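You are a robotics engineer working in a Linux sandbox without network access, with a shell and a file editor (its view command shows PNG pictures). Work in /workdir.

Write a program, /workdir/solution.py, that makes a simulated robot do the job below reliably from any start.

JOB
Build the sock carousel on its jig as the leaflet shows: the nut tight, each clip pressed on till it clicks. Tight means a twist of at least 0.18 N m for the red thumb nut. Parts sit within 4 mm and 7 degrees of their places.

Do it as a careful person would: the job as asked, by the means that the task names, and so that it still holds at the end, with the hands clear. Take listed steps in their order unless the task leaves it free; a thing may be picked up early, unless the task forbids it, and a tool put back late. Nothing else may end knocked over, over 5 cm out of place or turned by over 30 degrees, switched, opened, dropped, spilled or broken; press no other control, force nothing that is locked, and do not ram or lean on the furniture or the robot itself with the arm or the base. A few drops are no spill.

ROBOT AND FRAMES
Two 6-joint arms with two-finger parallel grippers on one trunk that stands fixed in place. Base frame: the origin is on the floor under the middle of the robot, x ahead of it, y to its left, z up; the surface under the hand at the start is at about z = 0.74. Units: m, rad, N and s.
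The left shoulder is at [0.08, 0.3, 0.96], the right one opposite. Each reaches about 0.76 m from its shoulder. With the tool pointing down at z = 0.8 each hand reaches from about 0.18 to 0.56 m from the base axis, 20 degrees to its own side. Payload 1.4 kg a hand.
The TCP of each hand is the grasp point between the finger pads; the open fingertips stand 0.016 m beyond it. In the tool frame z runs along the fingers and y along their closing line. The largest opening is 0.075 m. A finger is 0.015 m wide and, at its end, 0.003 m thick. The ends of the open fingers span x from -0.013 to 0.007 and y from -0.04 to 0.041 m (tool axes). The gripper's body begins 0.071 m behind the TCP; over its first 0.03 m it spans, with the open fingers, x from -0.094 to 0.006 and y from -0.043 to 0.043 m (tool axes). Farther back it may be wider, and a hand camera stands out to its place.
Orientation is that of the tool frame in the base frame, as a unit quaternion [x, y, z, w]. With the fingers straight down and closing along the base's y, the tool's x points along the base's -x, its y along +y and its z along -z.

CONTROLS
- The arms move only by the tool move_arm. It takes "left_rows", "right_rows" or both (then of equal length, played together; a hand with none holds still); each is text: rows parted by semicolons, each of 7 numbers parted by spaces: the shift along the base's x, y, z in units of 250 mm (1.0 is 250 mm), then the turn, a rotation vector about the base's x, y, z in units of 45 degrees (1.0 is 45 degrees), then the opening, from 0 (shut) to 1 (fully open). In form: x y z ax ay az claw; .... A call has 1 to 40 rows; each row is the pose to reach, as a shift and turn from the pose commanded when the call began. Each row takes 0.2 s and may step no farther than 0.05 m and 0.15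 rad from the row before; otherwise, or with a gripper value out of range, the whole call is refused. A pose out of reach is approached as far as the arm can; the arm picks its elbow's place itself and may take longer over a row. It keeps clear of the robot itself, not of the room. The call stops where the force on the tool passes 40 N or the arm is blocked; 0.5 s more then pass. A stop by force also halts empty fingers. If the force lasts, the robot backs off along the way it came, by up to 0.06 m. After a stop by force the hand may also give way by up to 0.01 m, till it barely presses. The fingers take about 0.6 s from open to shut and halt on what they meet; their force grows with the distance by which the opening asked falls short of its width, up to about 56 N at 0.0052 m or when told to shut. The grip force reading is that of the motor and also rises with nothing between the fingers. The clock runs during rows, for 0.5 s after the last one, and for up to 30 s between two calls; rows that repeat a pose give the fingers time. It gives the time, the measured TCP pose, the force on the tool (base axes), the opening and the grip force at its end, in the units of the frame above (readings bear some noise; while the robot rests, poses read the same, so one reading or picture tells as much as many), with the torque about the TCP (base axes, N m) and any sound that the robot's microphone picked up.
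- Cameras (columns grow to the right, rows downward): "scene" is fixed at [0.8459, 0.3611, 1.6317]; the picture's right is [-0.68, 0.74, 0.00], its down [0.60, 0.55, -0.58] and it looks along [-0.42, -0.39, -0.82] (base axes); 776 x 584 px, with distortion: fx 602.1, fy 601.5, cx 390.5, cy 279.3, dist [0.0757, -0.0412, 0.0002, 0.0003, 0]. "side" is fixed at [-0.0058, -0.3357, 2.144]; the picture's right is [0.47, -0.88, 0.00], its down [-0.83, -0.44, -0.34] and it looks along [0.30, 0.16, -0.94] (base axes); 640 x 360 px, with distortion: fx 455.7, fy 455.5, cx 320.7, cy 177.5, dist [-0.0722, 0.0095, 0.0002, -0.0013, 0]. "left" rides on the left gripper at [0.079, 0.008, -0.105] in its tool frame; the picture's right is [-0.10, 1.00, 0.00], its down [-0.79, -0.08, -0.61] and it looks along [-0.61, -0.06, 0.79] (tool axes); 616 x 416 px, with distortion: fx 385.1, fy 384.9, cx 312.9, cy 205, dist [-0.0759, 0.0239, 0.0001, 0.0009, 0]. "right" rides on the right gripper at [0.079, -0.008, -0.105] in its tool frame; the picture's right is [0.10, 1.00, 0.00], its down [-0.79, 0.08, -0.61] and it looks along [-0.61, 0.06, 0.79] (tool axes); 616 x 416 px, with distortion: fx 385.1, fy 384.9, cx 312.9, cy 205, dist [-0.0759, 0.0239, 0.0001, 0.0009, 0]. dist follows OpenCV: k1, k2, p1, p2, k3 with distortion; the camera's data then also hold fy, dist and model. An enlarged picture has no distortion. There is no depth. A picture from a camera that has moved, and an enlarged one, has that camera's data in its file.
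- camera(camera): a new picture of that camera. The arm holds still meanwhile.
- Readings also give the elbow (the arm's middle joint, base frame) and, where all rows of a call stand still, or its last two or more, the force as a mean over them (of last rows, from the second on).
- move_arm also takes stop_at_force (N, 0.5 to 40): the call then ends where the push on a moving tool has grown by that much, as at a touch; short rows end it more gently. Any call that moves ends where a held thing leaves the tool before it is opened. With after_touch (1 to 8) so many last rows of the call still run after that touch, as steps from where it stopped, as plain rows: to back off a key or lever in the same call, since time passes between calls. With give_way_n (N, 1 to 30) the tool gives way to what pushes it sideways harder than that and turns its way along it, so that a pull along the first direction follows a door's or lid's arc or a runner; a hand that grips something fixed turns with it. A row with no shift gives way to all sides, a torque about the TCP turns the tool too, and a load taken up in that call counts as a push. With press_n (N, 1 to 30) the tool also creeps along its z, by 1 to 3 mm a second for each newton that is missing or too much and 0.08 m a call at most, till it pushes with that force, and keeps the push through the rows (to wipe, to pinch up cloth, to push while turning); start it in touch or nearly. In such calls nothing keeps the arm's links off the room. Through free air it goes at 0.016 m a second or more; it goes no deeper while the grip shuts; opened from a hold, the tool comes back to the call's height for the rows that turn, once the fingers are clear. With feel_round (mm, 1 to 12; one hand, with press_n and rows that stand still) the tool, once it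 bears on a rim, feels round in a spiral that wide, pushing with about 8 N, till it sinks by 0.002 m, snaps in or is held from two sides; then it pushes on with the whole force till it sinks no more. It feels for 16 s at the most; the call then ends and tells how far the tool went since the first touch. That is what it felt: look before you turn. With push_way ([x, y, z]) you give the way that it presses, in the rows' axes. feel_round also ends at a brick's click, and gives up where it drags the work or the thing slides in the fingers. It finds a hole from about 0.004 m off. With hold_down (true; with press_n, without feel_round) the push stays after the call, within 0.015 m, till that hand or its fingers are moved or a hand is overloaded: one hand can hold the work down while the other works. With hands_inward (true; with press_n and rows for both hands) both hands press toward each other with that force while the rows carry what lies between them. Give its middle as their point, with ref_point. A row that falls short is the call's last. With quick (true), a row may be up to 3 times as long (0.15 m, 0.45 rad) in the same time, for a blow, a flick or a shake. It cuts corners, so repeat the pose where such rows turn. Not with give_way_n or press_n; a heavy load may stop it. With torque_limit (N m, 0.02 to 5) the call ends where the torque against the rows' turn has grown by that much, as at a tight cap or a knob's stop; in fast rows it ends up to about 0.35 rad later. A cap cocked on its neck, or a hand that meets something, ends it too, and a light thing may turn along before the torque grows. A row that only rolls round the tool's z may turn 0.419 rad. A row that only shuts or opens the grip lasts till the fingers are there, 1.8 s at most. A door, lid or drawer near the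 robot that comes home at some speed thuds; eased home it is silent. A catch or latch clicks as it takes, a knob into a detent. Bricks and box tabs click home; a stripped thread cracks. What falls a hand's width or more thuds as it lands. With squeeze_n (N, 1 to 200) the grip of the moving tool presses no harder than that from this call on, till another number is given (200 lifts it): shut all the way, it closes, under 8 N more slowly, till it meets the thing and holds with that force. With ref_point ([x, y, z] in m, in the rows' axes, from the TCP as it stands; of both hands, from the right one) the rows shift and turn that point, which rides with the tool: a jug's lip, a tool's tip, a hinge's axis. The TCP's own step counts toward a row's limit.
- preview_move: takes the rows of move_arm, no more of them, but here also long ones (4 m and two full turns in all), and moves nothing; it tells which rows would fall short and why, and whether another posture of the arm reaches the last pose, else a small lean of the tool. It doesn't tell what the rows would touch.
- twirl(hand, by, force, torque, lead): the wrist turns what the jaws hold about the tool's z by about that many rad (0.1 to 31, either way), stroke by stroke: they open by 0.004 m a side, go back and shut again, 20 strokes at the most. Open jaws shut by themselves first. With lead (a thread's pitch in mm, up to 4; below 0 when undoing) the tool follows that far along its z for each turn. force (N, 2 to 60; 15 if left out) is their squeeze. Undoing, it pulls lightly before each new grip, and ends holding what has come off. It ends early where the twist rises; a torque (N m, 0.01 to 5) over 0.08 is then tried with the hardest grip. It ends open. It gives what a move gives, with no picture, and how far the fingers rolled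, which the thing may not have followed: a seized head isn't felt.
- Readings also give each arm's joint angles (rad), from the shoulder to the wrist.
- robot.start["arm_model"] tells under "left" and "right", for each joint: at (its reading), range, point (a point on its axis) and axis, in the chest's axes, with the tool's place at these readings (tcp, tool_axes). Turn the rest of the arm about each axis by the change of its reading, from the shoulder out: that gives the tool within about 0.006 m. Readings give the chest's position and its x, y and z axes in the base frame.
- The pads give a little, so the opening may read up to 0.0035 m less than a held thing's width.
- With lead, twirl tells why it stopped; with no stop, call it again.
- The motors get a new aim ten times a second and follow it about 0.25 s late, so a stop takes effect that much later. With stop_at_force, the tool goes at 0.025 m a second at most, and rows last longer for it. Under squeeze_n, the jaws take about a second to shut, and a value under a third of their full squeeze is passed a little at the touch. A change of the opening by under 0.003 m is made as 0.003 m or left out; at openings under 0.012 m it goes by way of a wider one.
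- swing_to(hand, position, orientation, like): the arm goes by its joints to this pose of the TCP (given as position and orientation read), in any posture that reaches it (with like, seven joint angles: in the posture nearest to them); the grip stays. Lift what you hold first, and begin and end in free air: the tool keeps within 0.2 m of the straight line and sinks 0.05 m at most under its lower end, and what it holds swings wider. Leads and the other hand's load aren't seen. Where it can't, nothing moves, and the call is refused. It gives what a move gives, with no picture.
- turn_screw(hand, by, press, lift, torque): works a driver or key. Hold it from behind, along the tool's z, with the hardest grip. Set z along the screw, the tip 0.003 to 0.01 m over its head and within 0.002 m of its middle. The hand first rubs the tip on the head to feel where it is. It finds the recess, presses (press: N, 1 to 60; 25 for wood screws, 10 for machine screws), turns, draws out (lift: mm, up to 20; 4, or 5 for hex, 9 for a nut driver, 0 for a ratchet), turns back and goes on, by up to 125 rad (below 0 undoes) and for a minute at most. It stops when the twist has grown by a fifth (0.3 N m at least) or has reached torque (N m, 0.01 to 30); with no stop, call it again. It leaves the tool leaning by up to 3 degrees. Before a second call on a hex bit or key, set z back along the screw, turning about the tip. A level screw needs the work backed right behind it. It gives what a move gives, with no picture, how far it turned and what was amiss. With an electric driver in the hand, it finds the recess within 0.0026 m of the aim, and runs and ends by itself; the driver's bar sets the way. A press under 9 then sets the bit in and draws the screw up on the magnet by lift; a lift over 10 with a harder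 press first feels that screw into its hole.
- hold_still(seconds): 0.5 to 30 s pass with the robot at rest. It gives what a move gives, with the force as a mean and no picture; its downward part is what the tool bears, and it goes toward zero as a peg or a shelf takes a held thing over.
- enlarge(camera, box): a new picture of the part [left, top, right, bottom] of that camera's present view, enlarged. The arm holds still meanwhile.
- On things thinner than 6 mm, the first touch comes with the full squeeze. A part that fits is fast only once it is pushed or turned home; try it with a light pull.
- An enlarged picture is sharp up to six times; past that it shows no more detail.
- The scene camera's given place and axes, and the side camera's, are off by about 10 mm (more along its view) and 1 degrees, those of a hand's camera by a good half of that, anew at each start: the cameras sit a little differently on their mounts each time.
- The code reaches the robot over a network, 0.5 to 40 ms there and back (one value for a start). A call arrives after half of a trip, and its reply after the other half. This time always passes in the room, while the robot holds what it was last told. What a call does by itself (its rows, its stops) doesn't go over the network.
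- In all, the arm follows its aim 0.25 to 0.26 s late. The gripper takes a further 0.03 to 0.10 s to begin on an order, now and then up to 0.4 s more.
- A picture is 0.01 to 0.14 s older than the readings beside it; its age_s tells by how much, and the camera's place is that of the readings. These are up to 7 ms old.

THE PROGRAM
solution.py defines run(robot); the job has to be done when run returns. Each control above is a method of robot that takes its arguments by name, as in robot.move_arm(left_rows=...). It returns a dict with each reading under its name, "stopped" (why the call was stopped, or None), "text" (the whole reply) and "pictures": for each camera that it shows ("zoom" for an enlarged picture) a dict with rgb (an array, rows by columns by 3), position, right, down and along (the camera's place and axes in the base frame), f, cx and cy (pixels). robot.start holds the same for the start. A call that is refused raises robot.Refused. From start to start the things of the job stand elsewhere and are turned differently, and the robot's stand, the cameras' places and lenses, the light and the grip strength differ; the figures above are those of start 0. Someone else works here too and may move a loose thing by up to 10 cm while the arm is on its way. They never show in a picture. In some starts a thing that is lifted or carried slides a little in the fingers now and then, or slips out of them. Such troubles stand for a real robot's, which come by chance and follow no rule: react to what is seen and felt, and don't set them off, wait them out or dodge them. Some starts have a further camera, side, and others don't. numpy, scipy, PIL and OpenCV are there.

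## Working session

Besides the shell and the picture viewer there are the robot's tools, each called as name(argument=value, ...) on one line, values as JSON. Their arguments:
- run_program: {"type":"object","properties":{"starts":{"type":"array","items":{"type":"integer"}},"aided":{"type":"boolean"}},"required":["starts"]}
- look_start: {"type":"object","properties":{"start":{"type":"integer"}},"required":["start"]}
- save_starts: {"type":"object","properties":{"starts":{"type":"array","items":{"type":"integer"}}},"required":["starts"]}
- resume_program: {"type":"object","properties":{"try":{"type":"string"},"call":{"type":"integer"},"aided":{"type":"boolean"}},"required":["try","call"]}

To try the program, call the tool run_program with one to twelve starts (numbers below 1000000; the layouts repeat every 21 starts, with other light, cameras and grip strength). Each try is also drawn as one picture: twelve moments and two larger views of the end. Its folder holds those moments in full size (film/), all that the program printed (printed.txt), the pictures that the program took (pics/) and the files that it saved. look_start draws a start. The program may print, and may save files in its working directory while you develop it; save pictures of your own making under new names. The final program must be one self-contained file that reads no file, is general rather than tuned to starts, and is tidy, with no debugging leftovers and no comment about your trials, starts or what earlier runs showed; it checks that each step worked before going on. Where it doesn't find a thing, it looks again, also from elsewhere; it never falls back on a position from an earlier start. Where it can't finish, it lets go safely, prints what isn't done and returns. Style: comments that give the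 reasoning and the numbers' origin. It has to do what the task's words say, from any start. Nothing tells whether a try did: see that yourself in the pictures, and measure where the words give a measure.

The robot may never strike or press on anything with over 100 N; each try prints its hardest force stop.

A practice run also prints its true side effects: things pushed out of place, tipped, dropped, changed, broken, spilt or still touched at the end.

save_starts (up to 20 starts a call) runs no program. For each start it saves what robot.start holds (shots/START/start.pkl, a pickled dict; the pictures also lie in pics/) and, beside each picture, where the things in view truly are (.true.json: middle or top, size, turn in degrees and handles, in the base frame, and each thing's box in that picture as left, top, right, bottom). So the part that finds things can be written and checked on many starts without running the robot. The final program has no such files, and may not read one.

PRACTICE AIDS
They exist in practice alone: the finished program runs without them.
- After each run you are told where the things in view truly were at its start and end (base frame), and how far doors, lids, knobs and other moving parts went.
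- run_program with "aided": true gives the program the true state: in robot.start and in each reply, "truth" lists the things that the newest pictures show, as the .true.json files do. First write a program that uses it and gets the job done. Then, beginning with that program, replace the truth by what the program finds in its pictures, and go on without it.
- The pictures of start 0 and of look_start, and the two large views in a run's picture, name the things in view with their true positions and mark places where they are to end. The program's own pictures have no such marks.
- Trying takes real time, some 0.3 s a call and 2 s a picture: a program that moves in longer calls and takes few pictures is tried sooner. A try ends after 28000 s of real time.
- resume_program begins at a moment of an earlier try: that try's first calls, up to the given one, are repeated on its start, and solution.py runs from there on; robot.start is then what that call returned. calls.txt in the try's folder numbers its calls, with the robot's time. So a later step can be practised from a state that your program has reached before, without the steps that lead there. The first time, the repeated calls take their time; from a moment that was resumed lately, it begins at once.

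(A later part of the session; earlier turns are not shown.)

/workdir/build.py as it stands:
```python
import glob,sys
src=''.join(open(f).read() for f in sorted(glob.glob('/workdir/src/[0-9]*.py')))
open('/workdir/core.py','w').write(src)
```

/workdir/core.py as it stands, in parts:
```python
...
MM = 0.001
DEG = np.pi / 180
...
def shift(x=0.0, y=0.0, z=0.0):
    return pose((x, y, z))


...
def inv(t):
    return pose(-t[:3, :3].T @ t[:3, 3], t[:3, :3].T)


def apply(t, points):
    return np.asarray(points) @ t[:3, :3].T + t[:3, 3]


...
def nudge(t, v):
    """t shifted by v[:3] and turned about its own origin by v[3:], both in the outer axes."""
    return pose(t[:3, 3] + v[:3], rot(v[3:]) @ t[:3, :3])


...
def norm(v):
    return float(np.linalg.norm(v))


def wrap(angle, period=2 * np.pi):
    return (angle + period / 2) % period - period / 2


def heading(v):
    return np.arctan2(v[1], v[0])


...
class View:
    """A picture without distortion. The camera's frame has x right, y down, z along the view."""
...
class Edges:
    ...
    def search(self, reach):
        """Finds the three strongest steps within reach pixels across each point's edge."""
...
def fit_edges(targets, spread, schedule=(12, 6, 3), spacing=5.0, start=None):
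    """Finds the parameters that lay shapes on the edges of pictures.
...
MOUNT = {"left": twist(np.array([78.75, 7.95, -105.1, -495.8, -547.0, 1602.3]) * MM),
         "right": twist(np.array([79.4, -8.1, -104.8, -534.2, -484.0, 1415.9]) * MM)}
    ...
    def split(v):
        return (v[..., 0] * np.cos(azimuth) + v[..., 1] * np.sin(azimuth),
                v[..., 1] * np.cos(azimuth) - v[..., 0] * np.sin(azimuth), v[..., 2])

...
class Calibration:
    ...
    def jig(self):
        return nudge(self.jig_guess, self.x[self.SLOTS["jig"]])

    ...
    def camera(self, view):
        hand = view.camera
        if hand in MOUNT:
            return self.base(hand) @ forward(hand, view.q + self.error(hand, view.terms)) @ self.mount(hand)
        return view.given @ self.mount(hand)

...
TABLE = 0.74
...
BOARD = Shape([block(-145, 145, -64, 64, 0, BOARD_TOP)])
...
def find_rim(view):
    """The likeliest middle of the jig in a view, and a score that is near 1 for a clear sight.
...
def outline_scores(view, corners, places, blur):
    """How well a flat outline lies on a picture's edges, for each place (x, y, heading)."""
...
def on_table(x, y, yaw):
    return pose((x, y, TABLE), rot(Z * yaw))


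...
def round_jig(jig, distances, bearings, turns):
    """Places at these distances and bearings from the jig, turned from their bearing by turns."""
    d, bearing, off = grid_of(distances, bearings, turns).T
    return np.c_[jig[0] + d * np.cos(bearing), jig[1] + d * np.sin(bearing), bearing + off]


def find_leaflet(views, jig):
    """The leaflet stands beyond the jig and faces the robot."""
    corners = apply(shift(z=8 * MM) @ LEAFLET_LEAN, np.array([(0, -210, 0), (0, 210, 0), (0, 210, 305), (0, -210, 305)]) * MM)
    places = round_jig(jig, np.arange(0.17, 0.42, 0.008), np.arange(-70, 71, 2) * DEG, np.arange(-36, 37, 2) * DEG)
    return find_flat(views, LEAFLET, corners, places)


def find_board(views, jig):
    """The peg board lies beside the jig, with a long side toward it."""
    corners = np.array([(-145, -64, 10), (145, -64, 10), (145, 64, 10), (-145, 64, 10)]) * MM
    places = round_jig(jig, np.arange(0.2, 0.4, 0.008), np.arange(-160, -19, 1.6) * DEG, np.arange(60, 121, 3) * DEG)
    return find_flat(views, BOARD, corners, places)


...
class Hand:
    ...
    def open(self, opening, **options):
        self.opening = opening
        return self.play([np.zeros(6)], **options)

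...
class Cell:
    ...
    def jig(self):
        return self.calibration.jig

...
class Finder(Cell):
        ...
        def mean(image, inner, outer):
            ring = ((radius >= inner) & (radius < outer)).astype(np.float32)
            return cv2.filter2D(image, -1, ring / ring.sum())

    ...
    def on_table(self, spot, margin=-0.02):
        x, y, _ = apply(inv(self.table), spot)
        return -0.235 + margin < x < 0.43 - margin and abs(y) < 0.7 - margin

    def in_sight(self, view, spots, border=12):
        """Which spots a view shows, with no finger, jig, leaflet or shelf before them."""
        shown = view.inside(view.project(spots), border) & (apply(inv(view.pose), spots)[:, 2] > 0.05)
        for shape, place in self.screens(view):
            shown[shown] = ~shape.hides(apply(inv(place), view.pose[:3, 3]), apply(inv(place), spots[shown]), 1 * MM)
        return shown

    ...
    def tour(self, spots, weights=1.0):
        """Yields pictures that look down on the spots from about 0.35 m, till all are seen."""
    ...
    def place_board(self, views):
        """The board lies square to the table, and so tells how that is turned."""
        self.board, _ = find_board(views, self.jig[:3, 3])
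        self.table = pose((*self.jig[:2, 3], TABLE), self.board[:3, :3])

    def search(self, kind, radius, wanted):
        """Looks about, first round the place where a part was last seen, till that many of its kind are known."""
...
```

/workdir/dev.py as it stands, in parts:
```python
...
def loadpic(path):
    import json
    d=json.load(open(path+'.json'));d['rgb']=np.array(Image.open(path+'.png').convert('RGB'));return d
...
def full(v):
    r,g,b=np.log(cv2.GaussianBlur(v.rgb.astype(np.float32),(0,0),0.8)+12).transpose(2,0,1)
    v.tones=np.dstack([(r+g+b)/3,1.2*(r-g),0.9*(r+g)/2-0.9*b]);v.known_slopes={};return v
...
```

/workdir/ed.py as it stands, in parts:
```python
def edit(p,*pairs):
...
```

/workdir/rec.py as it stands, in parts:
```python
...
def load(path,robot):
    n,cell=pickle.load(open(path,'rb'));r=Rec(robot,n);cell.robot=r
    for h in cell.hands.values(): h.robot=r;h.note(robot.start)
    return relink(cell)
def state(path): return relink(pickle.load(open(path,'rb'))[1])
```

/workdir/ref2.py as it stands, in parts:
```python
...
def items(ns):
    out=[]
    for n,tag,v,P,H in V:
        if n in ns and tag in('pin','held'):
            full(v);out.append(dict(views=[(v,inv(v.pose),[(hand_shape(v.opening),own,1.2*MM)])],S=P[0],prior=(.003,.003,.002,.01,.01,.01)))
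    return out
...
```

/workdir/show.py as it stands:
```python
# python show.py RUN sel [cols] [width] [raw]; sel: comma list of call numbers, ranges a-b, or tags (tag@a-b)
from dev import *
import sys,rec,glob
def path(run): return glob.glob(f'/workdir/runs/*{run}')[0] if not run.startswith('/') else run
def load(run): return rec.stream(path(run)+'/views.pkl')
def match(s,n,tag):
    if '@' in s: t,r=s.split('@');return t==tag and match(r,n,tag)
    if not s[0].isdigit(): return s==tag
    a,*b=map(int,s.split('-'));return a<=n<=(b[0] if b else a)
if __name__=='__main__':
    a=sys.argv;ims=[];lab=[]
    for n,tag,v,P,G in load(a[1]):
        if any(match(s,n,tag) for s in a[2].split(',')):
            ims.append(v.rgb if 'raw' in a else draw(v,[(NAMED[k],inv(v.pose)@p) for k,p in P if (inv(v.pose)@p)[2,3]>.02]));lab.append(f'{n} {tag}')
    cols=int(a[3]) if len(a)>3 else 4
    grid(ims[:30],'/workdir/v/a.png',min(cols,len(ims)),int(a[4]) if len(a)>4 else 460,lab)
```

View /workdir/v/a.png

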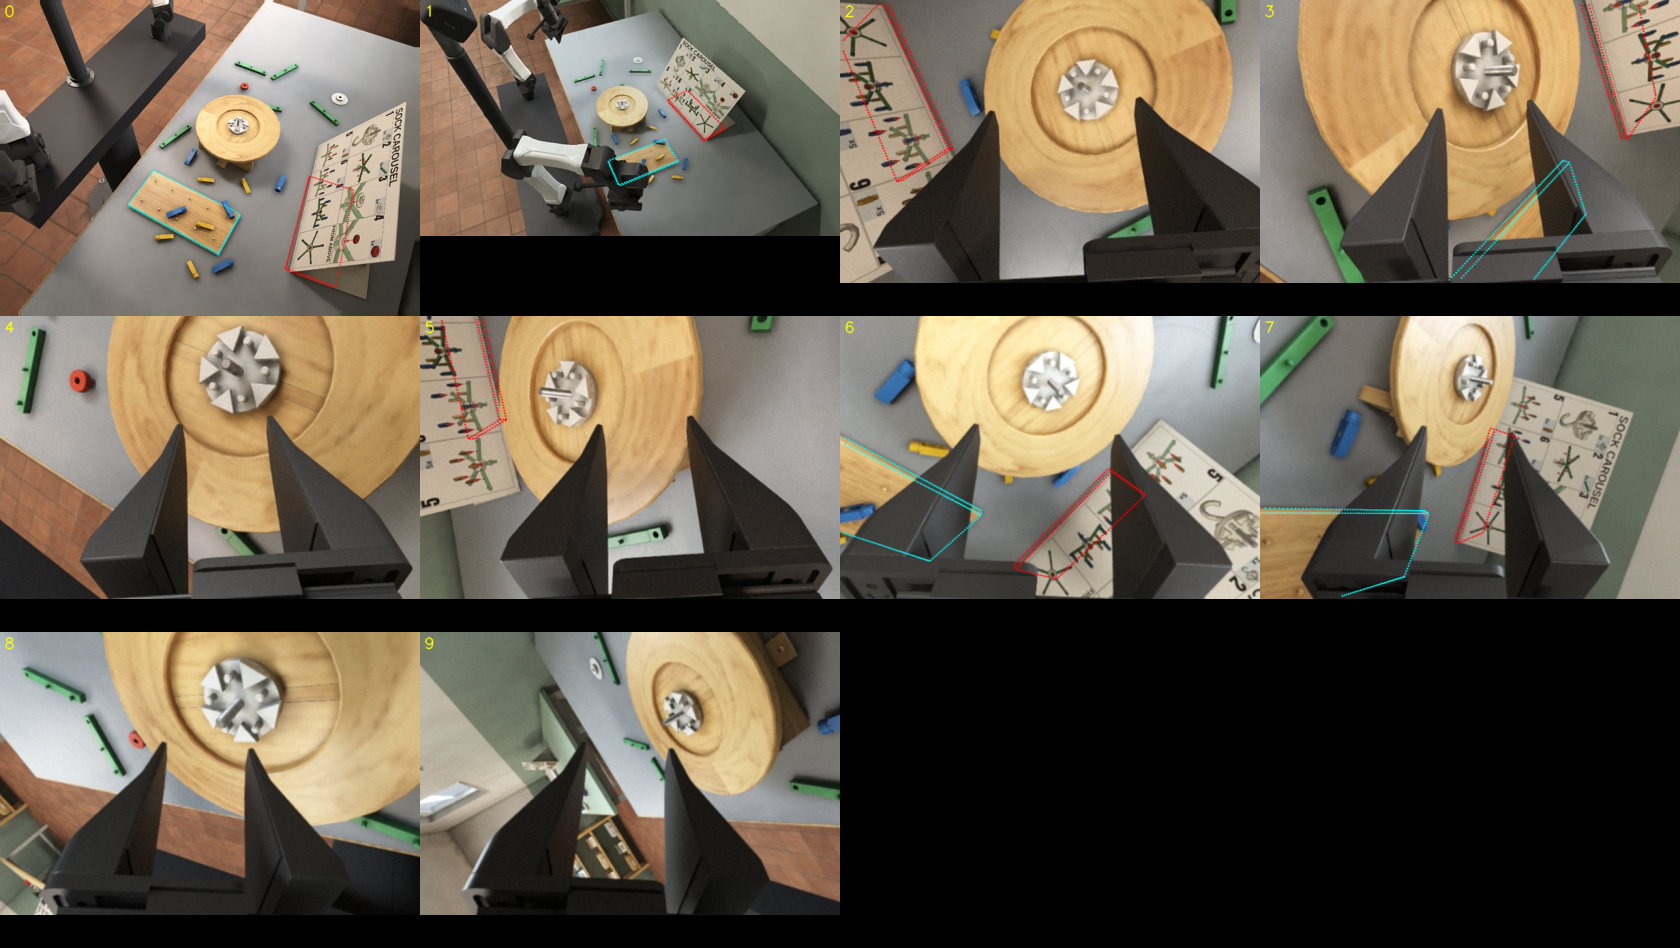

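```bash
cd /workdir; cat > h5.py <<'EOF'
from dev import *
import rec,glob,re
rows=[]
for d in sorted(glob.glob('runs/0[23]*_start*')):
    st=sorted(int(re.search(r'state(\d+)',f).group(1)) for f in glob.glob(d+'/state*.pkl'))
    st=[s for s in st if s>0]
    if not st: continue
    try: c=rec.state(f'{d}/state{st[0]}.pkl')
    except Exception as e: continue
    if getattr(c,'table',None) is None: continue
    s=int(d.split('start')[1]);L=inv(c.table)@c.leaflet;B=inv(c.table)@c.board
    rows.append((s%21,s,*(c.jig[:2,3]/MM),heading(c.table[:3,0])/DEG,*(B[:2,3]/MM),*(L[:2,3]/MM),heading(L[:3,0])/DEG))
for r in sorted(set(tuple(np.round(r).astype(int).tolist()) for r in rows)): print(*r,end=' | ')
EOF
OMP_NUM_THREADS=1 python h5.py; ls shots | wc -l; ls shots | tr '\n' ' '
```

```text
0 0 467 -100 0 -21 -288 210 65 -1 | 0 21 465 -99 0 -22 -291 209 61 -1 | 0 21 465 -99 0 -21 -290 208 62 0 | 0 42 465 -100 0 -22 -291 207 61 -1 | 0 42 465 -100 0 -20 -293 207 61 -1 | 0 63 466 -99 0 -21 -291 208 62 -1 | 0 63 466 -99 0 -19 -290 208 64 0 | 0 84 467 -99 0 -21 -290 201 69 -1 | 0 105 467 -98 0 -21 -290 207 64 -1 | 0 126 467 -99 0 -21 -291 207 62 -1 | 1 1 402 328 45 -21 -288 293 73 -14 | 1 22 399 328 45 -19 -291 294 69 -15 | 1 43 401 328 45 -21 -289 293 66 -14 | 1 64 398 328 45 -20 -291 295 72 -15 | 2 2 365 50 0 -19 -292 248 -116 12 | 2 23 364 50 0 -20 -292 262 -120 12 | 2 44 365 48 0 -20 -290 263 -119 12 | 2 65 365 49 0 -20 -290 262 -119 12 | 3 3 465 51 0 -20 -289 282 -81 10 | 3 24 463 50 0 -23 -289 280 -82 9 | 3 45 465 49 0 -21 -292 277 -79 9 | 3 66 465 49 0 -20 -289 281 -80 9 | 3 87 464 50 0 -21 -289 282 -80 10 | 4 25 463 299 0 -19 -290 221 139 -6 | 4 46 464 299 0 -20 -290 221 139 -6 | 5 26 416 49 0 -19 -290 291 81 -11 | 5 47 414 49 0 -20 -289 287 84 -11 | 6 27 464 2 0 -24 -289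 245 -81 -9 | 6 48 463 0 0 -20 -291 250 -82 -9 | 7 28 465 -100 0 -21 -291 261 -98 4 | 7 49 465 -100 0 -21 -291 262 -96 5 | 8 8 418 -150 -1 -17 -288 267 -29 -5 | 8 29 417 -151 0 -21 -289 264 -27 -5 | 8 50 417 -151 0 -22 -290 270 -24 -4 | 9 30 414 1 0 -21 -291 249 -122 0 | 9 51 416 0 0 -22 -292 250 -124 1 | 10 31 414 0 0 -20 -291 294 14 9 | 10 52 414 1 0 -20 -289 295 11 9 | 10 73 414 0 0 -21 -290 294 14 10 | 11 32 464 100 0 -20 -290 281 -1 -6 | 11 53 464 100 0 -20 -291 277 -18 -6 | 12 33 414 -48 0 -20 -292 266 -99 -2 | 12 54 414 -49 0 -19 -294 268 -76 -2 | 13 13 365 -100 0 8 -281 258 128 -8 | 13 34 363 -99 0 -20 -290 252 148 -15 | 13 55 365 -101 0 -21 -289 265 136 -11 | 14 35 465 0 0 -22 -292 234 -36 1 | 14 56 465 2 0 -20 -291 235 -37 2 | 15 36 465 99 0 -20 -290 268 -100 9 | 15 57 464 99 -1 -17 -289 268 -103 9 | 16 37 415 -151 0 -19 -290 270 85 8 | 16 58 416 -151 0 -22 -294 274 88 9 | 17 38 466 0 0 -20 -288 226 8 -1 | 17 59 464 0 0 -21 -289 229 12 0 | 18 18 365 -100 0 -20 -289 282 27 11 | 18 39 363 -100 0 -20 -291 285 32 12 | 18 39 364 -100 0 -20 -290 285 30 11 | 18 60 365 -99 0 -18 -291 285 38 12 | 18 60 366 -100 0 -20 -289 285 35 11 | 18 81 365 -99 0 -20 -289 282 34 11 | 18 102 365 -99 0 -19 -291 284 38 12 | 19 40 416 49 0 -20 -292 293 8 4 | 19 61 417 50 0 -20 -291 292 8 4 | 20
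0 1 10 11 12 13 14 15 16 17 18 19 2 3 4 5 6 7 8 9 
```

save_starts(starts=[1008,1009,1010,1011,1012,1013,1014,1015,1016,1017,1018,1019,1020,1021,1022,1023,1024,1025,1026,1027])

```text
shots/1008: start.pkl, pics/000_scene.true.json, pics/000_right.true.json, pics/000_left.true.json, pics/000_side.true.json
shots/1009: start.pkl, pics/000_scene.true.json, pics/000_right.true.json, pics/000_left.true.json, pics/000_side.true.json
shots/1010: start.pkl, pics/000_scene.true.json, pics/000_right.true.json, pics/000_left.true.json, pics/000_side.true.json
shots/1011: start.pkl, pics/000_scene.true.json, pics/000_right.true.json, pics/000_left.true.json, pics/000_side.true.json
shots/1012: start.pkl, pics/000_scene.true.json, pics/000_right.true.json, pics/000_left.true.json, pics/000_side.true.json
shots/1013: start.pkl, pics/000_scene.true.json, pics/000_right.true.json, pics/000_left.true.json, pics/000_side.true.json
shots/1014: start.pkl, pics/000_scene.true.json, pics/000_right.true.json, pics/000_left.true.json, pics/000_side.true.json
shots/1015: start.pkl, pics/000_scene.true.json, pics/000_right.true.json, pics/000_left.true.json, pics/000_side.true.json
shots/1016: start.pkl, pics/000_scene.true.json, pics/000_right.true.json, pics/000_left.true.json, pics/000_side.true.json
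shots/1017: start.pkl, pics/000_scene.true.json, pics/000_right.true.json, pics/000_left.true.json, pics/000_side.true.json
shots/1018: start.pkl, pics/000_scene.true.json, pics/000_right.true.json, pics/000_left.true.json, pics/000_side.true.json
shots/1019: start.pkl, pics/000_scene.true.json, pics/000_right.true.json, pics/000_left.true.json, pics/000_side.true.json
shots/1020: start.pkl, pics/000_scene.true.json, pics/000_right.true.json, pics/000_left.true.json, pics/000_side.true.json
shots/1021: start.pkl, pics/000_scene.true.json, pics/000_right.true.json, pics/000_left.true.json, pics/000_side.true.json
shots/1022: start.pkl, pics/000_scene.true.json, pics/000_right.true.json, pics/000_left.true.json, pics/000_side.true.json
shots/1023: start.pkl, pics/000_scene.true.json, pics/000_right.true.json, pics/000_left.true.json, pics/000_side.true.json
shots/1024: start.pkl, pics/000_scene.true.json, pics/000_right.true.json, pics/000_left.true.json, pics/000_side.true.json
shots/1025: start.pkl, pics/000_scene.true.json, pics/000_right.true.json, pics/000_left.true.json, pics/000_side.true.json
shots/1026: start.pkl, pics/000_scene.true.json, pics/000_right.true.json, pics/000_left.true.json, pics/000_side.true.json
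shots/1027: start.pkl, pics/000_scene.true.json, pics/000_right.true.json, pics/000_left.true.json, pics/000_side.true.json
```

save_starts(starts=[1028,1029,1030,1031,1032,1033,1034,1035,1036,1037,1038,1039,1040,1041,1042,1043,1044,1045,1046,1047])

```text
shots/1028: start.pkl, pics/000_scene.true.json, pics/000_right.true.json, pics/000_left.true.json, pics/000_side.true.json
shots/1029: start.pkl, pics/000_scene.true.json, pics/000_right.true.json, pics/000_left.true.json, pics/000_side.true.json
shots/1030: start.pkl, pics/000_scene.true.json, pics/000_right.true.json, pics/000_left.true.json, pics/000_side.true.json
shots/1031: start.pkl, pics/000_scene.true.json, pics/000_right.true.json, pics/000_left.true.json, pics/000_side.true.json
shots/1032: start.pkl, pics/000_scene.true.json, pics/000_right.true.json, pics/000_left.true.json, pics/000_side.true.json
shots/1033: start.pkl, pics/000_scene.true.json, pics/000_right.true.json, pics/000_left.true.json, pics/000_side.true.json
shots/1034: start.pkl, pics/000_scene.true.json, pics/000_right.true.json, pics/000_left.true.json, pics/000_side.true.json
shots/1035: start.pkl, pics/000_scene.true.json, pics/000_right.true.json, pics/000_left.true.json, pics/000_side.true.json
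shots/1036: start.pkl, pics/000_scene.true.json, pics/000_right.true.json, pics/000_left.true.json, pics/000_side.true.json
shots/1037: start.pkl, pics/000_scene.true.json, pics/000_right.true.json, pics/000_left.true.json, pics/000_side.true.json
shots/1038: start.pkl, pics/000_scene.true.json, pics/000_right.true.json, pics/000_left.true.json, pics/000_side.true.json
shots/1039: start.pkl, pics/000_scene.true.json, pics/000_right.true.json, pics/000_left.true.json, pics/000_side.true.json
shots/1040: start.pkl, pics/000_scene.true.json, pics/000_right.true.json, pics/000_left.true.json, pics/000_side.true.json
shots/1041: start.pkl, pics/000_scene.true.json, pics/000_right.true.json, pics/000_left.true.json, pics/000_side.true.json
shots/1042: start.pkl, pics/000_scene.true.json, pics/000_right.true.json, pics/000_left.true.json, pics/000_side.true.json
shots/1043: start.pkl, pics/000_scene.true.json, pics/000_right.true.json, pics/000_left.true.json, pics/000_side.true.json
shots/1044: start.pkl, pics/000_scene.true.json, pics/000_right.true.json, pics/000_left.true.json, pics/000_side.true.json
shots/1045: start.pkl, pics/000_scene.true.json, pics/000_right.true.json, pics/000_left.true.json, pics/000_side.true.json
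shots/1046: start.pkl, pics/000_scene.true.json, pics/000_right.true.json, pics/000_left.true.json, pics/000_side.true.json
shots/1047: start.pkl, pics/000_scene.true.json, pics/000_right.true.json, pics/000_left.true.json, pics/000_side.true.json
```

save_starts(starts=[1048,1049,1050,1051,1052,1053,1054,1055,1056,1057,1058,1059,1060,1061,1062,1063,1064,1065,1066,1067])

```text
shots/1048: start.pkl, pics/000_scene.true.json, pics/000_right.true.json, pics/000_left.true.json, pics/000_side.true.json
shots/1049: start.pkl, pics/000_scene.true.json, pics/000_right.true.json, pics/000_left.true.json, pics/000_side.true.json
shots/1050: start.pkl, pics/000_scene.true.json, pics/000_right.true.json, pics/000_left.true.json, pics/000_side.true.json
shots/1051: start.pkl, pics/000_scene.true.json, pics/000_right.true.json, pics/000_left.true.json, pics/000_side.true.json
shots/1052: start.pkl, pics/000_scene.true.json, pics/000_right.true.json, pics/000_left.true.json, pics/000_side.true.json
shots/1053: start.pkl, pics/000_scene.true.json, pics/000_right.true.json, pics/000_left.true.json, pics/000_side.true.json
shots/1054: start.pkl, pics/000_scene.true.json, pics/000_right.true.json, pics/000_left.true.json, pics/000_side.true.json
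shots/1055: start.pkl, pics/000_scene.true.json, pics/000_right.true.json, pics/000_left.true.json, pics/000_side.true.json
shots/1056: start.pkl, pics/000_scene.true.json, pics/000_right.true.json, pics/000_left.true.json, pics/000_side.true.json
shots/1057: start.pkl, pics/000_scene.true.json, pics/000_right.true.json, pics/000_left.true.json, pics/000_side.true.json
shots/1058: start.pkl, pics/000_scene.true.json, pics/000_right.true.json, pics/000_left.true.json, pics/000_side.true.json
shots/1059: start.pkl, pics/000_scene.true.json, pics/000_right.true.json, pics/000_left.true.json, pics/000_side.true.json
shots/1060: start.pkl, pics/000_scene.true.json, pics/000_right.true.json, pics/000_left.true.json, pics/000_side.true.json
shots/1061: start.pkl, pics/000_scene.true.json, pics/000_right.true.json, pics/000_left.true.json, pics/000_side.true.json
shots/1062: start.pkl, pics/000_scene.true.json, pics/000_right.true.json, pics/000_left.true.json, pics/000_side.true.json
shots/1063: start.pkl, pics/000_scene.true.json, pics/000_right.true.json, pics/000_left.true.json, pics/000_side.true.json
shots/1064: start.pkl, pics/000_scene.true.json, pics/000_right.true.json, pics/000_left.true.json, pics/000_side.true.json
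shots/1065: start.pkl, pics/000_scene.true.json, pics/000_right.true.json, pics/000_left.true.json, pics/000_side.true.json
shots/1066: start.pkl, pics/000_scene.true.json, pics/000_right.true.json, pics/000_left.true.json, pics/000_side.true.json
shots/1067: start.pkl, pics/000_scene.true.json, pics/000_right.true.json, pics/000_left.true.json, pics/000_side.true.json
```

```bash
cd /workdir; ls runs/*/pics/000_scene.png | wc -l; ls runs/*/pics/000_side.png | wc -l; cat > h6.py <<'EOF'
from dev import *
import glob,sys
# layout: jig x,y, heading, leaflet x,y,heading in table frame
T={0:(466,-99,0,208,62,-1),1:(400,328,45,293,70,-15),2:(365,49,0,262,-119,12),3:(465,50,0,281,-80,9),4:(464,299,0,221,139,-6),5:(415,49,0,289,82,-11),6:(464,0,0,248,-81,-9),7:(465,-100,0,261,-97,4),8:(417,-151,0,267,-27,-5),9:(415,0,0,250,-123,0),10:(414,0,0,294,13,9),11:(464,100,0,280,-10,-6),12:(414,-49,0,267,-88,-2),13:(365,-100,0,258,138,-12),14:(465,0,0,235,-36,1),15:(465,99,0,268,-101,9),16:(415,-151,0,272,86,8),17:(465,0,0,227,10,0),18:(365,-100,0,285,33,11),19:(416,49,0,292,8,4),20:(415,-150,0,260,0,0)}
def truth(s):
    x,y,h,lx,ly,lh=T[s%21];t=on_table(x*MM,y*MM,h*DEG);return t,t@on_table(lx*MM,ly*MM,lh*DEG)@shift(z=-TABLE),t@shift(-20*MM,-290*MM)
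def err(a,b,per=2*np.pi):
    d=inv(a)@b;return np.r_[d[:2,3]/MM,wrap(heading(d[:3,0]),per)/DEG].round().astype(int).tolist()
if __name__=='__main__':
  for s in range(int(sys.argv[1]),1068,2):
    st=pickle.load(open(f'shots/{s}/start.pkl','rb'));V={n:View(p,n) for n,p in st['pictures'].items()}
    t,L,B=truth(s);out=[]
    for names in (['scene','side'],['scene']):
        fixed=[V[n] for n in names]
        m,sc=max((find_rim(v) for v in fixed+[V['left'],V['right']]),key=lambda f:f[1])
        e=((m-t[:3,3])[:2]/MM).round().astype(int).tolist()
        if norm(e)>60: m=t[:3,3]
        l,ls=find_leaflet(fixed,m);b,bs=find_board(fixed,m)
        el,eb=err(L,l),err(B,b,np.pi)
        bad=norm(e)>40 and sc>.55 or norm(el[:2])>45 or abs(el[2])>8 or norm(eb[:2])>40 or abs(eb[2])>5
        out.append(f"rim {e} {sc:.2f} L {el} {ls:.2f} B {eb} {bs:.2f}{' BAD' if bad else ''}")
    print(s,s%21,' | '.join(out),flush=True)
EOF
(OMP_NUM_THREADS=1 python h6.py 1008 > o1.txt &  OMP_NUM_THREADS=1 python h6.py 1009 > o2.txt; wait); cat o1.txt o2.txt | sort -k2,2n | tr -d ','
```

```text
117
117
1008 0 rim [-10 3] 0.81 L [-2 3 0] 0.75 B [-4 2 0] 0.76 | rim [-10 3] 0.81 L [-10 7 0] 0.57 B [-14 1 0] 0.53
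1029 0 rim [-10 -17] 0.83 L [-3 5 2] 0.61 B [-3 0 1] 0.74 | rim [-10 -17] 0.83 L [-1 8 2] 0.44 B [-2 0 1] 0.64
1050 0 rim [-2 -21] 0.85 L [3 3 0] 0.43 B [3 2 0] 0.75 | rim [-2 -21] 0.85 L [8 6 0] 0.35 B [11 6 0] 0.51
1009 1 rim [4 8] 0.80 L [-8 -14 0] 0.64 B [-10 -7 -1] 0.65 | rim [4 8] 0.80 L [-7 -17 0] 0.52 B [-12 -8 -1] 0.65
1030 1 rim [-16 16] 0.98 L [7 21 0] 0.69 B [-22 10 0] 0.46 | rim [4 12] 0.79 L [-49 -32 -2] 0.27 B [-27 -2 0] 0.36 BAD
1051 1 rim [8 4] 0.85 L [-9 11 1] 0.84 B [-11 -2 0] 0.72 | rim [8 4] 0.85 L [-14 -36 -2] 0.26 B [-14 -16 0] 0.35
1010 2 rim [-5 3] 0.92 L [-2 14 0] 0.46 B [1 -3 0] 0.66 | rim [-1 -5] 0.88 L [1 -5 0] 0.51 B [-4 -15 -1] 0.41
1031 2 rim [-1 -13] 0.91 L [-6 -8 0] 0.63 B [-1 -18 0] 0.72 | rim [3 23] 0.84 L [-14 26 0] 0.21 B [-14 -26 1] 0.33
1052 2 rim [7 15] 0.81 L [1 8 0] 0.71 B [1 9 0] 0.75 | rim [7 15] 0.81 L [-1 11 -1] 0.28 B [-2 11 -1] 0.75
1011 3 rim [-13 -14] 0.81 L [12 17 1] 0.50 B [7 7 -1] 0.68 | rim [-13 -14] 0.81 L [-21 -1 -1] 0.31 B [-15 4 -1] 0.67
1032 3 rim [7 2] 0.96 L [-6 -2 1] 0.60 B [1 -2 1] 0.70 | rim [-5 -14] 0.84 L [-9 -4 2] 0.39 B [0 -10 1] 0.63
1053 3 rim [3 6] 0.98 L [0 8 1] 0.63 B [0 8 0] 0.83 | rim [-9 -6] 0.82 L [3 10 1] 0.59 B [-1 9 0] 0.61
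1012 4 rim [16 -3] 0.98 L [28 -5 0] 0.53 B [-8 -10 -1] 0.51 | rim [-8 -23] 0.90 L [-20 -45 0] 0.42 B [-8 -12 -1] 0.52 BAD
1033 4 rim [8 5] 0.95 L [0 6 0] 0.70 B [5 12 1] 0.60 | rim [12 1] 0.66 L [-4 1 0] 0.63 B [4 13 1] 0.57
1054 4 rim [28 5] 0.57 L [-1 2 1] 0.59 B [-12 0 1] 0.47 | rim [28 5] 0.57 L [-14 -5 1] 0.58 B [-11 -2 1] 0.48
1013 5 rim [-27 -13] 0.89 L [-4 7 1] 0.77 B [-2 5 1] 0.59 | rim [-27 -13] 0.89 L [-4 8 1] 0.43 B [-5 5 1] 0.59
1034 5 rim [-7 -13] 0.85 L [26 -11 -1] 0.48 B [11 -6 -1] 0.59 | rim [-7 -13] 0.85 L [26 -12 -1] 0.48 B [14 -5 -1] 0.59
1055 5 rim [-23 -5] 0.85 L [5 19 1] 0.62 B [1 17 -1] 0.46 | rim [-23 -5] 0.85 L [6 32 1] 0.36 B [-1 20 -1] 0.47
1014 6 rim [8 4] 0.97 L [6 12 0] 0.72 B [-6 -5 1] 0.70 | rim [-20 -12] 0.78 L [-18 -12 1] 0.57 B [-15 -9 1] 0.70
1035 6 rim [-12 4] 0.84 L [-7 -2 0] 0.64 B [-9 2 0] 0.64 | rim [-12 4] 0.84 L [-9 2 0] 0.57 B [-13 7 0] 0.44
1056 6 rim [8 4] 0.84 L [-3 6 0] 0.62 B [-2 7 0] 0.60 | rim [0 -4] 0.54 L [-5 11 1] 0.66 B [-1 7 0] 0.50
1015 7 rim [-13 8] 0.79 L [17 9 1] 0.59 B [15 11 1] 0.64 | rim [11 12] 0.74 L [13 13 1] 0.59 B [15 7 1] 0.43
1036 7 rim [31 -8] 0.82 L [31 -7 0] 0.39 B [2 6 -1] 0.73 | rim [31 -8] 0.82 L [30 -10 0] 0.38 B [27 -4 -1] 0.52
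1057 7 rim [-5 -4] 0.99 L [-5 -1 0] 0.73 B [-8 -1 0] 0.65 | rim [-5 0] 0.86 L [-4 -1 0] 0.47 B [-12 3 -1] 0.62
1016 8 rim [-13 -1] 0.90 L [-3 13 -1] 0.65 B [-7 15 0] 0.41 | rim [-13 -1] 0.90 L [-1 13 -1] 0.59 B [-8 17 0] 0.41
1037 8 rim [-9 7] 0.90 L [-18 -4 -2] 0.35 B [-13 -1 0] 0.82 | rim [-9 7] 0.90 L [-37 -10 -3] 0.35 B [-19 2 0] 0.52
1058 8 rim [-17 3] 0.86 L [-24 -2 -2] 0.58 B [-42 15 -1] 0.61 BAD | rim [-17 3] 0.86 L [-21 -5 -2] 0.59 B [-36 0 -1] 0.63
1017 9 rim [-3 12] 0.95 L [-21 2 1] 0.42 B [-35 5 0] 0.54 | rim [-31 4] 0.63 L [-25 -5 2] 0.41 B [-30 -3 1] 0.56
1038 9 rim [5 -4] 0.89 L [11 -7 0] 0.70 B [11 -11 0] 0.65 | rim [1 28] 0.72 L [17 -7 0] 0.50 B [16 -19 1] 0.45
1059 9 rim [5 -20] 0.99 L [8 -11 0] 0.72 B [8 -11 1] 0.62 | rim [13 0] 0.87 L [10 1 0] 0.48 B [10 0 1] 0.62
1018 10 rim [-6 -8] 0.88 L [-4 -1 1] 0.54 B [-6 0 -1] 0.74 | rim [-18 -12] 0.83 L [7 5 0] 0.75 B [-4 6 0] 0.46
1039 10 rim [-18 0] 0.85 L [9 5 0] 0.82 B [10 5 0] 0.68 | rim [-18 0] 0.85 L [-150 -163 -85] 0.10 B [12 7 0] 0.68 BAD
1060 10 rim [-6 0] 0.85 L [-4 14 0] 0.75 B [-2 15 1] 0.70 | rim [-6 0] 0.85 L [-2 25 1] 0.60 B [5 21 1] 0.49
1019 11 rim [-16 8] 0.96 L [-25 5 0] 0.66 B [-18 14 0] 0.57 | rim [-8 0] 0.85 L [-32 9 1] 0.51 B [-21 20 1] 0.46
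1040 11 rim [-8 -4] 0.81 L [-21 26 -1] 0.52 B [-5 18 -1] 0.60 | rim [-8 -4] 0.81 L [-22 26 1] 0.43 B [-3 45 4] 0.27 BAD
1061 11 rim [-8 4] 0.81 L [5 -4 0] 0.68 B [5 4 0] 0.75 | rim [-8 4] 0.81 L [9 -4 0] 0.63 B [11 -7 0] 0.37
1020 12 rim [-2 -7] 0.92 L [6 12 0] 0.82 B [8 1 0] 0.73 | rim [6 5] 0.84 L [26 27 0] 0.35 B [14 14 0] 0.57
1041 12 rim [-18 17] 0.86 L [-15 25 0] 0.31 B [-12 18 0] 0.48 | rim [-18 17] 0.86 L [-16 28 0] 0.43 B [-13 19 1] 0.49
1062 12 rim [-2 13] 0.82 L [-10 7 0] 0.97 B [-8 -4 1] 0.66 | rim [-2 13] 0.82 L [-35 55 2] 0.32 B [-16 48 1] 0.38 BAD
1021 13 rim [-5 -4] 0.81 L [-14 -58 -4] 0.44 B [-5 -10 1] 0.62 BAD | rim [-9 -16] 0.77 L [-11 -68 -4] 0.31 B [-5 -21 1] 0.46 BAD
1042 13 rim [-13 -8] 0.97 L [-17 -17 3] 0.24 B [-4 0 0] 0.56 | rim [7 4] 0.88 L [-2 -27 1] 0.12 B [8 5 0] 0.61
1063 13 rim [-5 0] 0.85 L [1 -2 2] 0.27 B [-11 -9 1] 0.56 | rim [-9 -8] 0.79 L [-97 -392 -77] 0.35 B [-13 -12 1] 0.50 BAD
1022 14 rim [7 8] 0.58 L [3 11 1] 0.68 B [2 13 0] 0.52 | rim [3 -8] 0.45 L [5 23 1] 0.66 B [5 21 1] 0.54
1043 14 rim [3 16] 0.96 L [1 25 0] 0.66 B [0 25 0] 0.55 | rim [-9 8] 0.58 L [1 33 0] 0.65 B [-1 30 0] 0.47
1064 14 rim [11 16] 0.95 L [1 8 0] 0.53 B [-34 10 0] 0.62 | rim [11 16] 0.95 L [8 11 1] 0.32 B [9 16 -1] 0.58
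1023 15 rim [19 -31] 0.77 L [11 -8 -1] 0.52 B [13 -4 0] 0.69 | rim [19 -31] 0.77 L [11 -14 -1] 0.20 B [17 -14 0] 0.47
1044 15 rim [7 -3] 0.75 L [4 5 1] 0.51 B [-20 4 0] 0.64 | rim [7 -3] 0.75 L [5 5 1] 0.52 B [17 1 0] 0.44
1065 15 rim [39 -3] 0.79 L [35 12 -1] 0.30 B [-6 13 0] 0.68 | rim [39 -3] 0.79 L [34 8 -1] 0.29 B [40 8 -1] 0.40 BAD
1024 16 rim [-11 3] 0.83 L [-7 -5 -1] 0.56 B [-6 -8 0] 0.80 | rim [1 -21] 0.77 L [-3 -14 -1] 0.34 B [-1 -16 0] 0.74
1045 16 rim [5 7] 0.90 L [17 -4 -1] 0.58 B [8 -8 0] 0.61 | rim [17 -13] 0.78 L [21 -18 -1] 0.49 B [9 -12 -1] 0.45
1066 16 rim [21 -1] 0.92 L [4 -5 -1] 0.46 B [14 -5 0] 0.69 | rim [5 -13] 0.86 L [-5 -6 1] 0.44 B [4 -9 0] 0.52
1025 17 rim [-21 -8] 0.72 L [4 -9 1] 0.50 B [-14 -14 0] 0.65 | rim [-21 -8] 0.72 L [-36 -18 1] 0.62 B [-24 -20 0] 0.59
1046 17 rim [3 12] 0.85 L [2 11 0] 0.57 B [-5 11 -1] 0.55 | rim [3 12] 0.85 L [0 11 0] 0.32 B [0 10 -1] 0.55
1067 17 rim [19 -8] 0.84 L [18 -1 -1] 0.57 B [8 -3 -1] 0.47 | rim [19 -8] 0.84 L [24 -3 -1] 0.57 B [11 -4 -1] 0.47
1026 18 rim [-9 -8] 0.90 L [-18 -16 0] 0.59 B [-4 -1 0] 0.75 | rim [-9 -8] 0.90 L [31 8 3] 0.44 B [14 0 0] 0.45
1047 18 rim [-9 -16] 0.90 L [-2 -8 0] 0.55 B [-1 -8 1] 0.60 | rim [-9 -16] 0.90 L [2 -6 -1] 0.44 B [3 2 -1] 0.64
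1027 19 rim [-4 15] 0.89 L [-4 24 -1] 0.64 B [-3 -4 0] 0.47 | rim [-4 15] 0.89 L [0 -16 -2] 0.42 B [2 -12 0] 0.48
1048 19 rim [4 23] 0.86 L [-6 -3 0] 0.74 B [-9 -6 0] 0.57 | rim [4 23] 0.86 L [-8 -7 0] 0.61 B [-13 -12 0] 0.57
1028 20 rim [-19 6] 0.99 L [3 -11 4] 0.54 B [-19 15 1] 0.73 | rim [17 22] 0.84 L [38 7 5] 0.53 B [16 24 0] 0.52
1049 20 rim [1 6] 1.00 L [39 -24 4] 0.39 B [6 1 -1] 0.63 BAD | rim [21 -10] 0.84 L [35 -33 4] 0.41 B [10 -6 -2] 0.64 BAD
```

```bash
cd /workdir; cat > /tmp/e.py <<'EOF'
from ed import edit
edit('50_find',
(("def find_flat(","def round_jig("),'''def find_flat(views, shape, corners, places):
    """The pose on the table, among places, at which the outline of a big flat thing fits best."""
    scores = np.array([outline_scores(v, corners + TABLE * Z, places, 2.5) for v in views])
    # Other things' edges may give half an outline in many views; one view of a whole outline is to outweigh them.
    best = (scores ** 4).sum(axis=0).argmax()
    guess, views = on_table(*places[best]), [v for v, score in zip(views, scores[:, best]) if score >= 0.4 * scores[:, best].max()]
    # Each camera's own error counts as a further shift of the thing in its view.
    targets = [(v, shape, lambda x, v=v, k=k: inv(v.pose) @ nudge(guess, np.r_[x[:2] + x[3 + 2 * k:5 + 2 * k], 0, 0, 0, x[2]]), ())
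               for k, v in enumerate(views)]
    x, _, matched = fit_edges(targets, [0.01, 0.01, 0.05] + [s for v in views for s in [MM if v.camera in MOUNT else 8 * MM] * 2], (10, 6, 3))
    return nudge(guess, np.r_[x[:2], 0, 0, 0, x[2]]), max(matched)


'''))
EOF
cat ed.py; PYTHONPATH=. python /tmp/e.py && python build.py && sed -n '/^def find_flat/,/^def round_jig/p' core.py && cat > h7.py <<'EOF'
from show import *
from h6 import truth,err
import re,time
for run in sys.argv[1:]:
    d=path(run);s=int(run.split('start')[1])
    k=min(x for x in (int(re.search(r'state(\d+)',f).group(1)) for f in glob.glob(d+'/state*.pkl')) if x>0)
    c=rec.state(f'{d}/state{k}.pkl');tour=[];n0=None
    for n,tag,v,P,G in load(run):
        if tag=='fixed': n0=n
        elif tag=='seen' and n==n0: tour.append(full(v))
        elif n0 and n>n0: break
    fixed=[]
    for name in('scene','side'):
        v=View(loadpic(sorted(glob.glob(f'{d}/pics/0*_{name}.png'))[2][:-4]),name);v.pose=c.calibration.camera(v);fixed.append(v)
    t,L,B=truth(s);t0=time.time();o=[]
    for vs in(fixed+tour,fixed[:1]+tour,tour):
        l,ls=find_leaflet(vs,c.jig[:3,3]);b,bs=find_board(vs,c.jig[:3,3]);o.append(f'L {err(L,l)} {ls:.2f} B {err(B,b,np.pi)} {bs:.2f}')
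    print(s%21,s,len(tour),'old',err(L,c.leaflet),err(B,c.board,np.pi),'|',' | '.join(o),round(time.time()-t0),flush=True)
EOF
(OMP_NUM_THREADS=1 python h7.py $(ls runs | grep -E '^033_start') > o1.txt &  OMP_NUM_THREADS=1 python h7.py $(ls runs | grep -E '^038_start') > o2.txt; wait); cat o1.txt o2.txt | sort -k1,1n | tr -d ','
```

```text
def edit(p,*pairs):
    p='/workdir/src/'+p+'.py';s=open(p).read()
    for a,b in pairs:
        if isinstance(a,tuple):
            i=s.index(a[0]);j=s.index(a[1],i) if a[1] else len(s);s=s[:i]+b+s[j:]
        else:
            assert s.count(a)==1,(p,a,s.count(a));s=s.replace(a,b)
    open(p,'w').write(s)
def find_flat(views, shape, corners, places):
    """The pose on the table, among places, at which the outline of a big flat thing fits best."""
    scores = np.array([outline_scores(v, corners + TABLE * Z, places, 2.5) for v in views])
    # Other things' edges may give half an outline in many views; one view of a whole outline is to outweigh them.
    best = (scores ** 4).sum(axis=0).argmax()
    guess, views = on_table(*places[best]), [v for v, score in zip(views, scores[:, best]) if score >= 0.4 * scores[:, best].max()]
    # Each camera's own error counts as a further shift of the thing in its view.
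    targets = [(v, shape, lambda x, v=v, k=k: inv(v.pose) @ nudge(guess, np.r_[x[:2] + x[3 + 2 * k:5 + 2 * k], 0, 0, 0, x[2]]), ())
               for k, v in enumerate(views)]
    x, _, matched = fit_edges(targets, [0.01, 0.01, 0.05] + [s for v in views for s in [MM if v.camera in MOUNT else 8 * MM] * 2], (10, 6, 3))
    return nudge(guess, np.r_[x[:2], 0, 0, 0, x[2]]), max(matched)


def round_jig(jig, distances, bearings, turns):
0 126 16 old [0 0 0] [0 -1 0] | L [0 1 0] 0.79 B [-1 0 0] 0.63 | L [0 1 0] 0.74 B [-1 0 0] 0.56 | L [3 1 1] 0.63 B [-1 0 0] 0.57 38
0 63 16 old [0 2 1] [1 -1 0] | L [1 8 0] 0.75 B [0 -1 0] 0.67 | L [2 5 1] 0.55 B [0 -2 0] 0.64 | L [2 3 0] 0.96 B [-58 1 -1] 0.31 52
1 43 11 old [1 -3 1] [1 1 0] | L [1 -3 1] 0.72 B [1 0 0] 0.74 | L [1 -2 1] 0.68 B [1 0 0] 0.58 | L [0 -3 0] 0.68 B [1 0 0] 0.58 34
1 64 15 old [-1 5 1] [0 1 0] | L [-1 5 1] 0.72 B [0 0 0] 0.67 | L [-5 11 1] 0.52 B [0 0 0] 0.52 | L [2 2 1] 0.86 B [0 0 0] 0.43 48
2 65 14 old [0 0 0] [0 0 0] | L [0 0 0] 0.76 B [0 -1 0] 0.90 | L [0 0 0] 0.85 B [0 -1 0] 0.90 | L [1 1 0] 0.99 B [0 -1 0] 0.90 46
3 66 13 old [0 0 0] [0 0 0] | L [0 6 -1] 0.46 B [-1 0 0] 0.65 | L [2 -3 0] 0.74 B [-1 0 0] 0.56 | L [-142 309 83] 0.13 B [-1 0 0] 0.55 41
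3 87 11 old [0 1 1] [-3 2 0] | L [-3 1 1] 0.69 B [1 2 0] 0.72 | L [-3 0 1] 0.80 B [1 2 0] 0.72 | L [-3 5 0] 0.53 B [1 1 0] 0.97 35
4 46 12 old [0 1 0] [2 0 0] | L [0 1 0] 0.77 B [2 0 0] 0.77 | L [-1 1 0] 0.64 B [2 0 0] 0.62 | L [1 2 1] 0.72 B [2 0 0] 0.62 29
5 47 16 old [-4 3 1] [1 0 0] | L [-5 -2 0] 0.84 B [1 0 0] 0.87 | L [-5 -2 0] 0.59 B [1 0 0] 0.87 | L [-4 0 0] 0.77 B [1 0 0] 0.87 39
6 48 13 old [1 0 0] [0 -1 0] | L [1 0 0] 0.82 B [0 0 0] 0.69 | L [4 2 0] 0.54 B [0 0 0] 0.60 | L [-2 6 0] 0.93 B [0 0 0] 0.58 31
7 49 14 old [0 0 1] [-2 -1 0] | L [-1 -1 1] 0.84 B [-2 0 0] 0.79 | L [-1 -1 1] 0.84 B [-2 0 0] 0.80 | L [2 -1 0] 0.92 B [-2 0 0] 0.80 34
8 50 13 old [2 2 1] [-4 0 0] | L [2 7 0] 0.70 B [-3 1 0] 0.69 | L [33 17 2] 0.31 B [-3 1 0] 0.69 | L [4 3 -1] 0.97 B [-3 1 -1] 0.71 32
9 51 14 old [1 -2 0] [-2 -2 0] | L [-12 -4 0] 0.71 B [-1 -2 0] 0.74 | L [-12 -4 0] 0.63 B [-1 -2 0] 0.53 | L [-4 -8 0] 0.47 B [-2 -2 0] 0.51 33
10 73 13 old [0 2 1] [0 0 0] | L [0 2 1] 0.76 B [0 0 0] 0.83 | L [3 3 1] 0.50 B [0 0 0] 0.63 | L [-1 2 0] 0.49 B [0 0 0] 0.63 42
11 53 16 old [-2 -7 0] [1 0 0] | L [-2 -14 0] 0.83 B [1 -1 0] 0.67 | L [-2 -14 0] 0.83 B [1 -1 0] 0.67 | L [-2 -10 0] 0.83 B [1 0 0] 0.66 39
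12 54 15 old [0 11 -1] [-1 -3 0] | L [-1 10 -1] 0.63 B [-2 -1 0] 0.72 | L [1 3 -1] 0.38 B [-2 -1 0] 0.72 | L [0 9 -1] 0.98 B [-2 -1 0] 0.65 36
13 55 16 old [8 -2 1] [0 0 0] | L [2 6 -2] 0.42 B [0 -1 0] 0.54 | L [-90 -294 -43] 0.10 B [-1 -1 0] 0.62 | L [38 -184 -28] 0.14 B [-1 -1 0] 0.61 38
14 56 13 old [0 1 0] [-1 1 0] | L [0 1 0] 0.76 B [-1 2 0] 0.75 | L [0 -3 0] 0.42 B [-1 2 0] 0.64 | L [-1 0 0] 0.96 B [-1 2 0] 0.59 32
15 57 12 old [-3 -4 -1] [-1 1 -1] | L [-3 -3 0] 0.57 B [-1 -1 0] 0.78 | L [-3 -3 0] 0.58 B [-1 -1 0] 0.79 | L [-2 3 0] 0.37 B [-1 -1 0] 0.80 28
16 58 13 old [3 2 1] [-1 -3 0] | L [-1 2 1] 0.77 B [0 -2 0] 0.58 | L [-1 2 1] 0.76 B [0 -2 0] 0.58 | L [-1 3 1] 0.78 B [0 -2 0] 0.53 30
17 59 14 old [1 1 0] [-2 1 0] | L [-2 2 0] 0.76 B [-3 1 0] 0.64 | L [-2 2 0] 0.71 B [-3 1 0] 0.64 | L [-2 5 0] 0.68 B [-3 1 0] 0.56 39
18 102 13 old [0 3 0] [-1 -1 0] | L [-3 3 1] 0.72 B [-1 -1 0] 0.76 | L [3 5 0] 0.61 B [-1 -1 0] 0.60 | L [-1 -1 0] 0.94 B [-1 -1 0] 0.60 39
18 60 17 old [2 2 0] [2 1 0] | L [0 5 1] 0.61 B [1 1 0] 0.72 | L [-2 5 1] 0.85 B [1 1 0] 0.72 | L [-2 5 1] 0.80 B [1 1 0] 0.72 55
19 61 16 old [2 0 0] [0 0 0] | L [-1 0 0] 0.66 B [0 1 0] 0.80 | L [-1 -4 0] 0.65 B [0 1 0] 0.80 | L [0 0 0] 0.94 B [0 1 0] 0.80 41
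```

```bash
cd /workdir; cat > /tmp/e.py <<'EOF'
from ed import edit
edit('75_parts',
("""        self.place_board(fixed + [view for view in views if self.in_sight(view, apply(self.board, BOARD.corners)).mean() > 0.4])
""","""        self.place_board(fixed + views)
"""))
EOF
PYTHONPATH=. python /tmp/e.py && python build.py && cat > h8.py <<'EOF'
from dev import *
from h6 import truth,err
calls=pickle.load(open('runs/040_start78/boards.pkl','rb'))
views,jig,out=calls[0];views=[full(v) for v in views]
for vs in (views,views[:1]+views[2:],views[1:]):
    b,s=find_board(vs,jig);print(err(truth(78)[2],b,np.pi),s)
EOF
OMP_NUM_THREADS=1 python h8.py; (OMP_NUM_THREADS=1 python h6.py 1008 > o1.txt &  OMP_NUM_THREADS=1 python h6.py 1009 > o2.txt; wait); cat o1.txt o2.txt | sort -k2,2n | tr -d ',' | grep BAD
```

```text
[3, -1, 1] 0.5057965932266194
[4, 0, 1] 0.50812460891129
[371, 144, -81] 0.36513773702337105
1030 1 rim [-16 16] 0.98 L [0 22 0] 0.76 B [-29 -2 1] 0.30 | rim [4 12] 0.79 L [-49 -32 -2] 0.27 B [-27 -2 0] 0.36 BAD
1012 4 rim [16 -3] 0.98 L [28 -5 0] 0.53 B [-10 -13 -1] 0.52 | rim [-8 -23] 0.90 L [-20 -45 0] 0.42 B [-8 -12 -1] 0.52 BAD
1039 10 rim [-18 0] 0.85 L [9 5 0] 0.82 B [10 5 0] 0.68 | rim [-18 0] 0.85 L [-150 -163 -85] 0.10 B [12 7 0] 0.68 BAD
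1040 11 rim [-8 -4] 0.81 L [-22 26 1] 0.43 B [-5 15 0] 0.63 | rim [-8 -4] 0.81 L [-22 26 1] 0.43 B [-3 45 4] 0.27 BAD
1062 12 rim [-2 13] 0.82 L [-35 55 2] 0.32 B [-8 -3 1] 0.66 BAD | rim [-2 13] 0.82 L [-35 55 2] 0.32 B [-16 48 1] 0.38 BAD
1021 13 rim [-5 -4] 0.81 L [-2 -12 4] 0.31 B [-5 -12 1] 0.59 | rim [-9 -16] 0.77 L [-11 -68 -4] 0.31 B [-5 -21 1] 0.46 BAD
1063 13 rim [-5 0] 0.85 L [-6 -4 0] 0.33 B [-11 -9 1] 0.56 | rim [-9 -8] 0.79 L [-97 -392 -77] 0.35 B [-13 -12 1] 0.50 BAD
1065 15 rim [39 -3] 0.79 L [-1 24 0] 0.73 B [40 8 -1] 0.40 BAD | rim [39 -3] 0.79 L [34 8 -1] 0.29 B [40 8 -1] 0.40 BAD
1049 20 rim [1 6] 1.00 L [36 -36 4] 0.41 B [6 1 -1] 0.63 BAD | rim [21 -10] 0.84 L [35 -33 4] 0.41 B [10 -6 -2] 0.64 BAD
```

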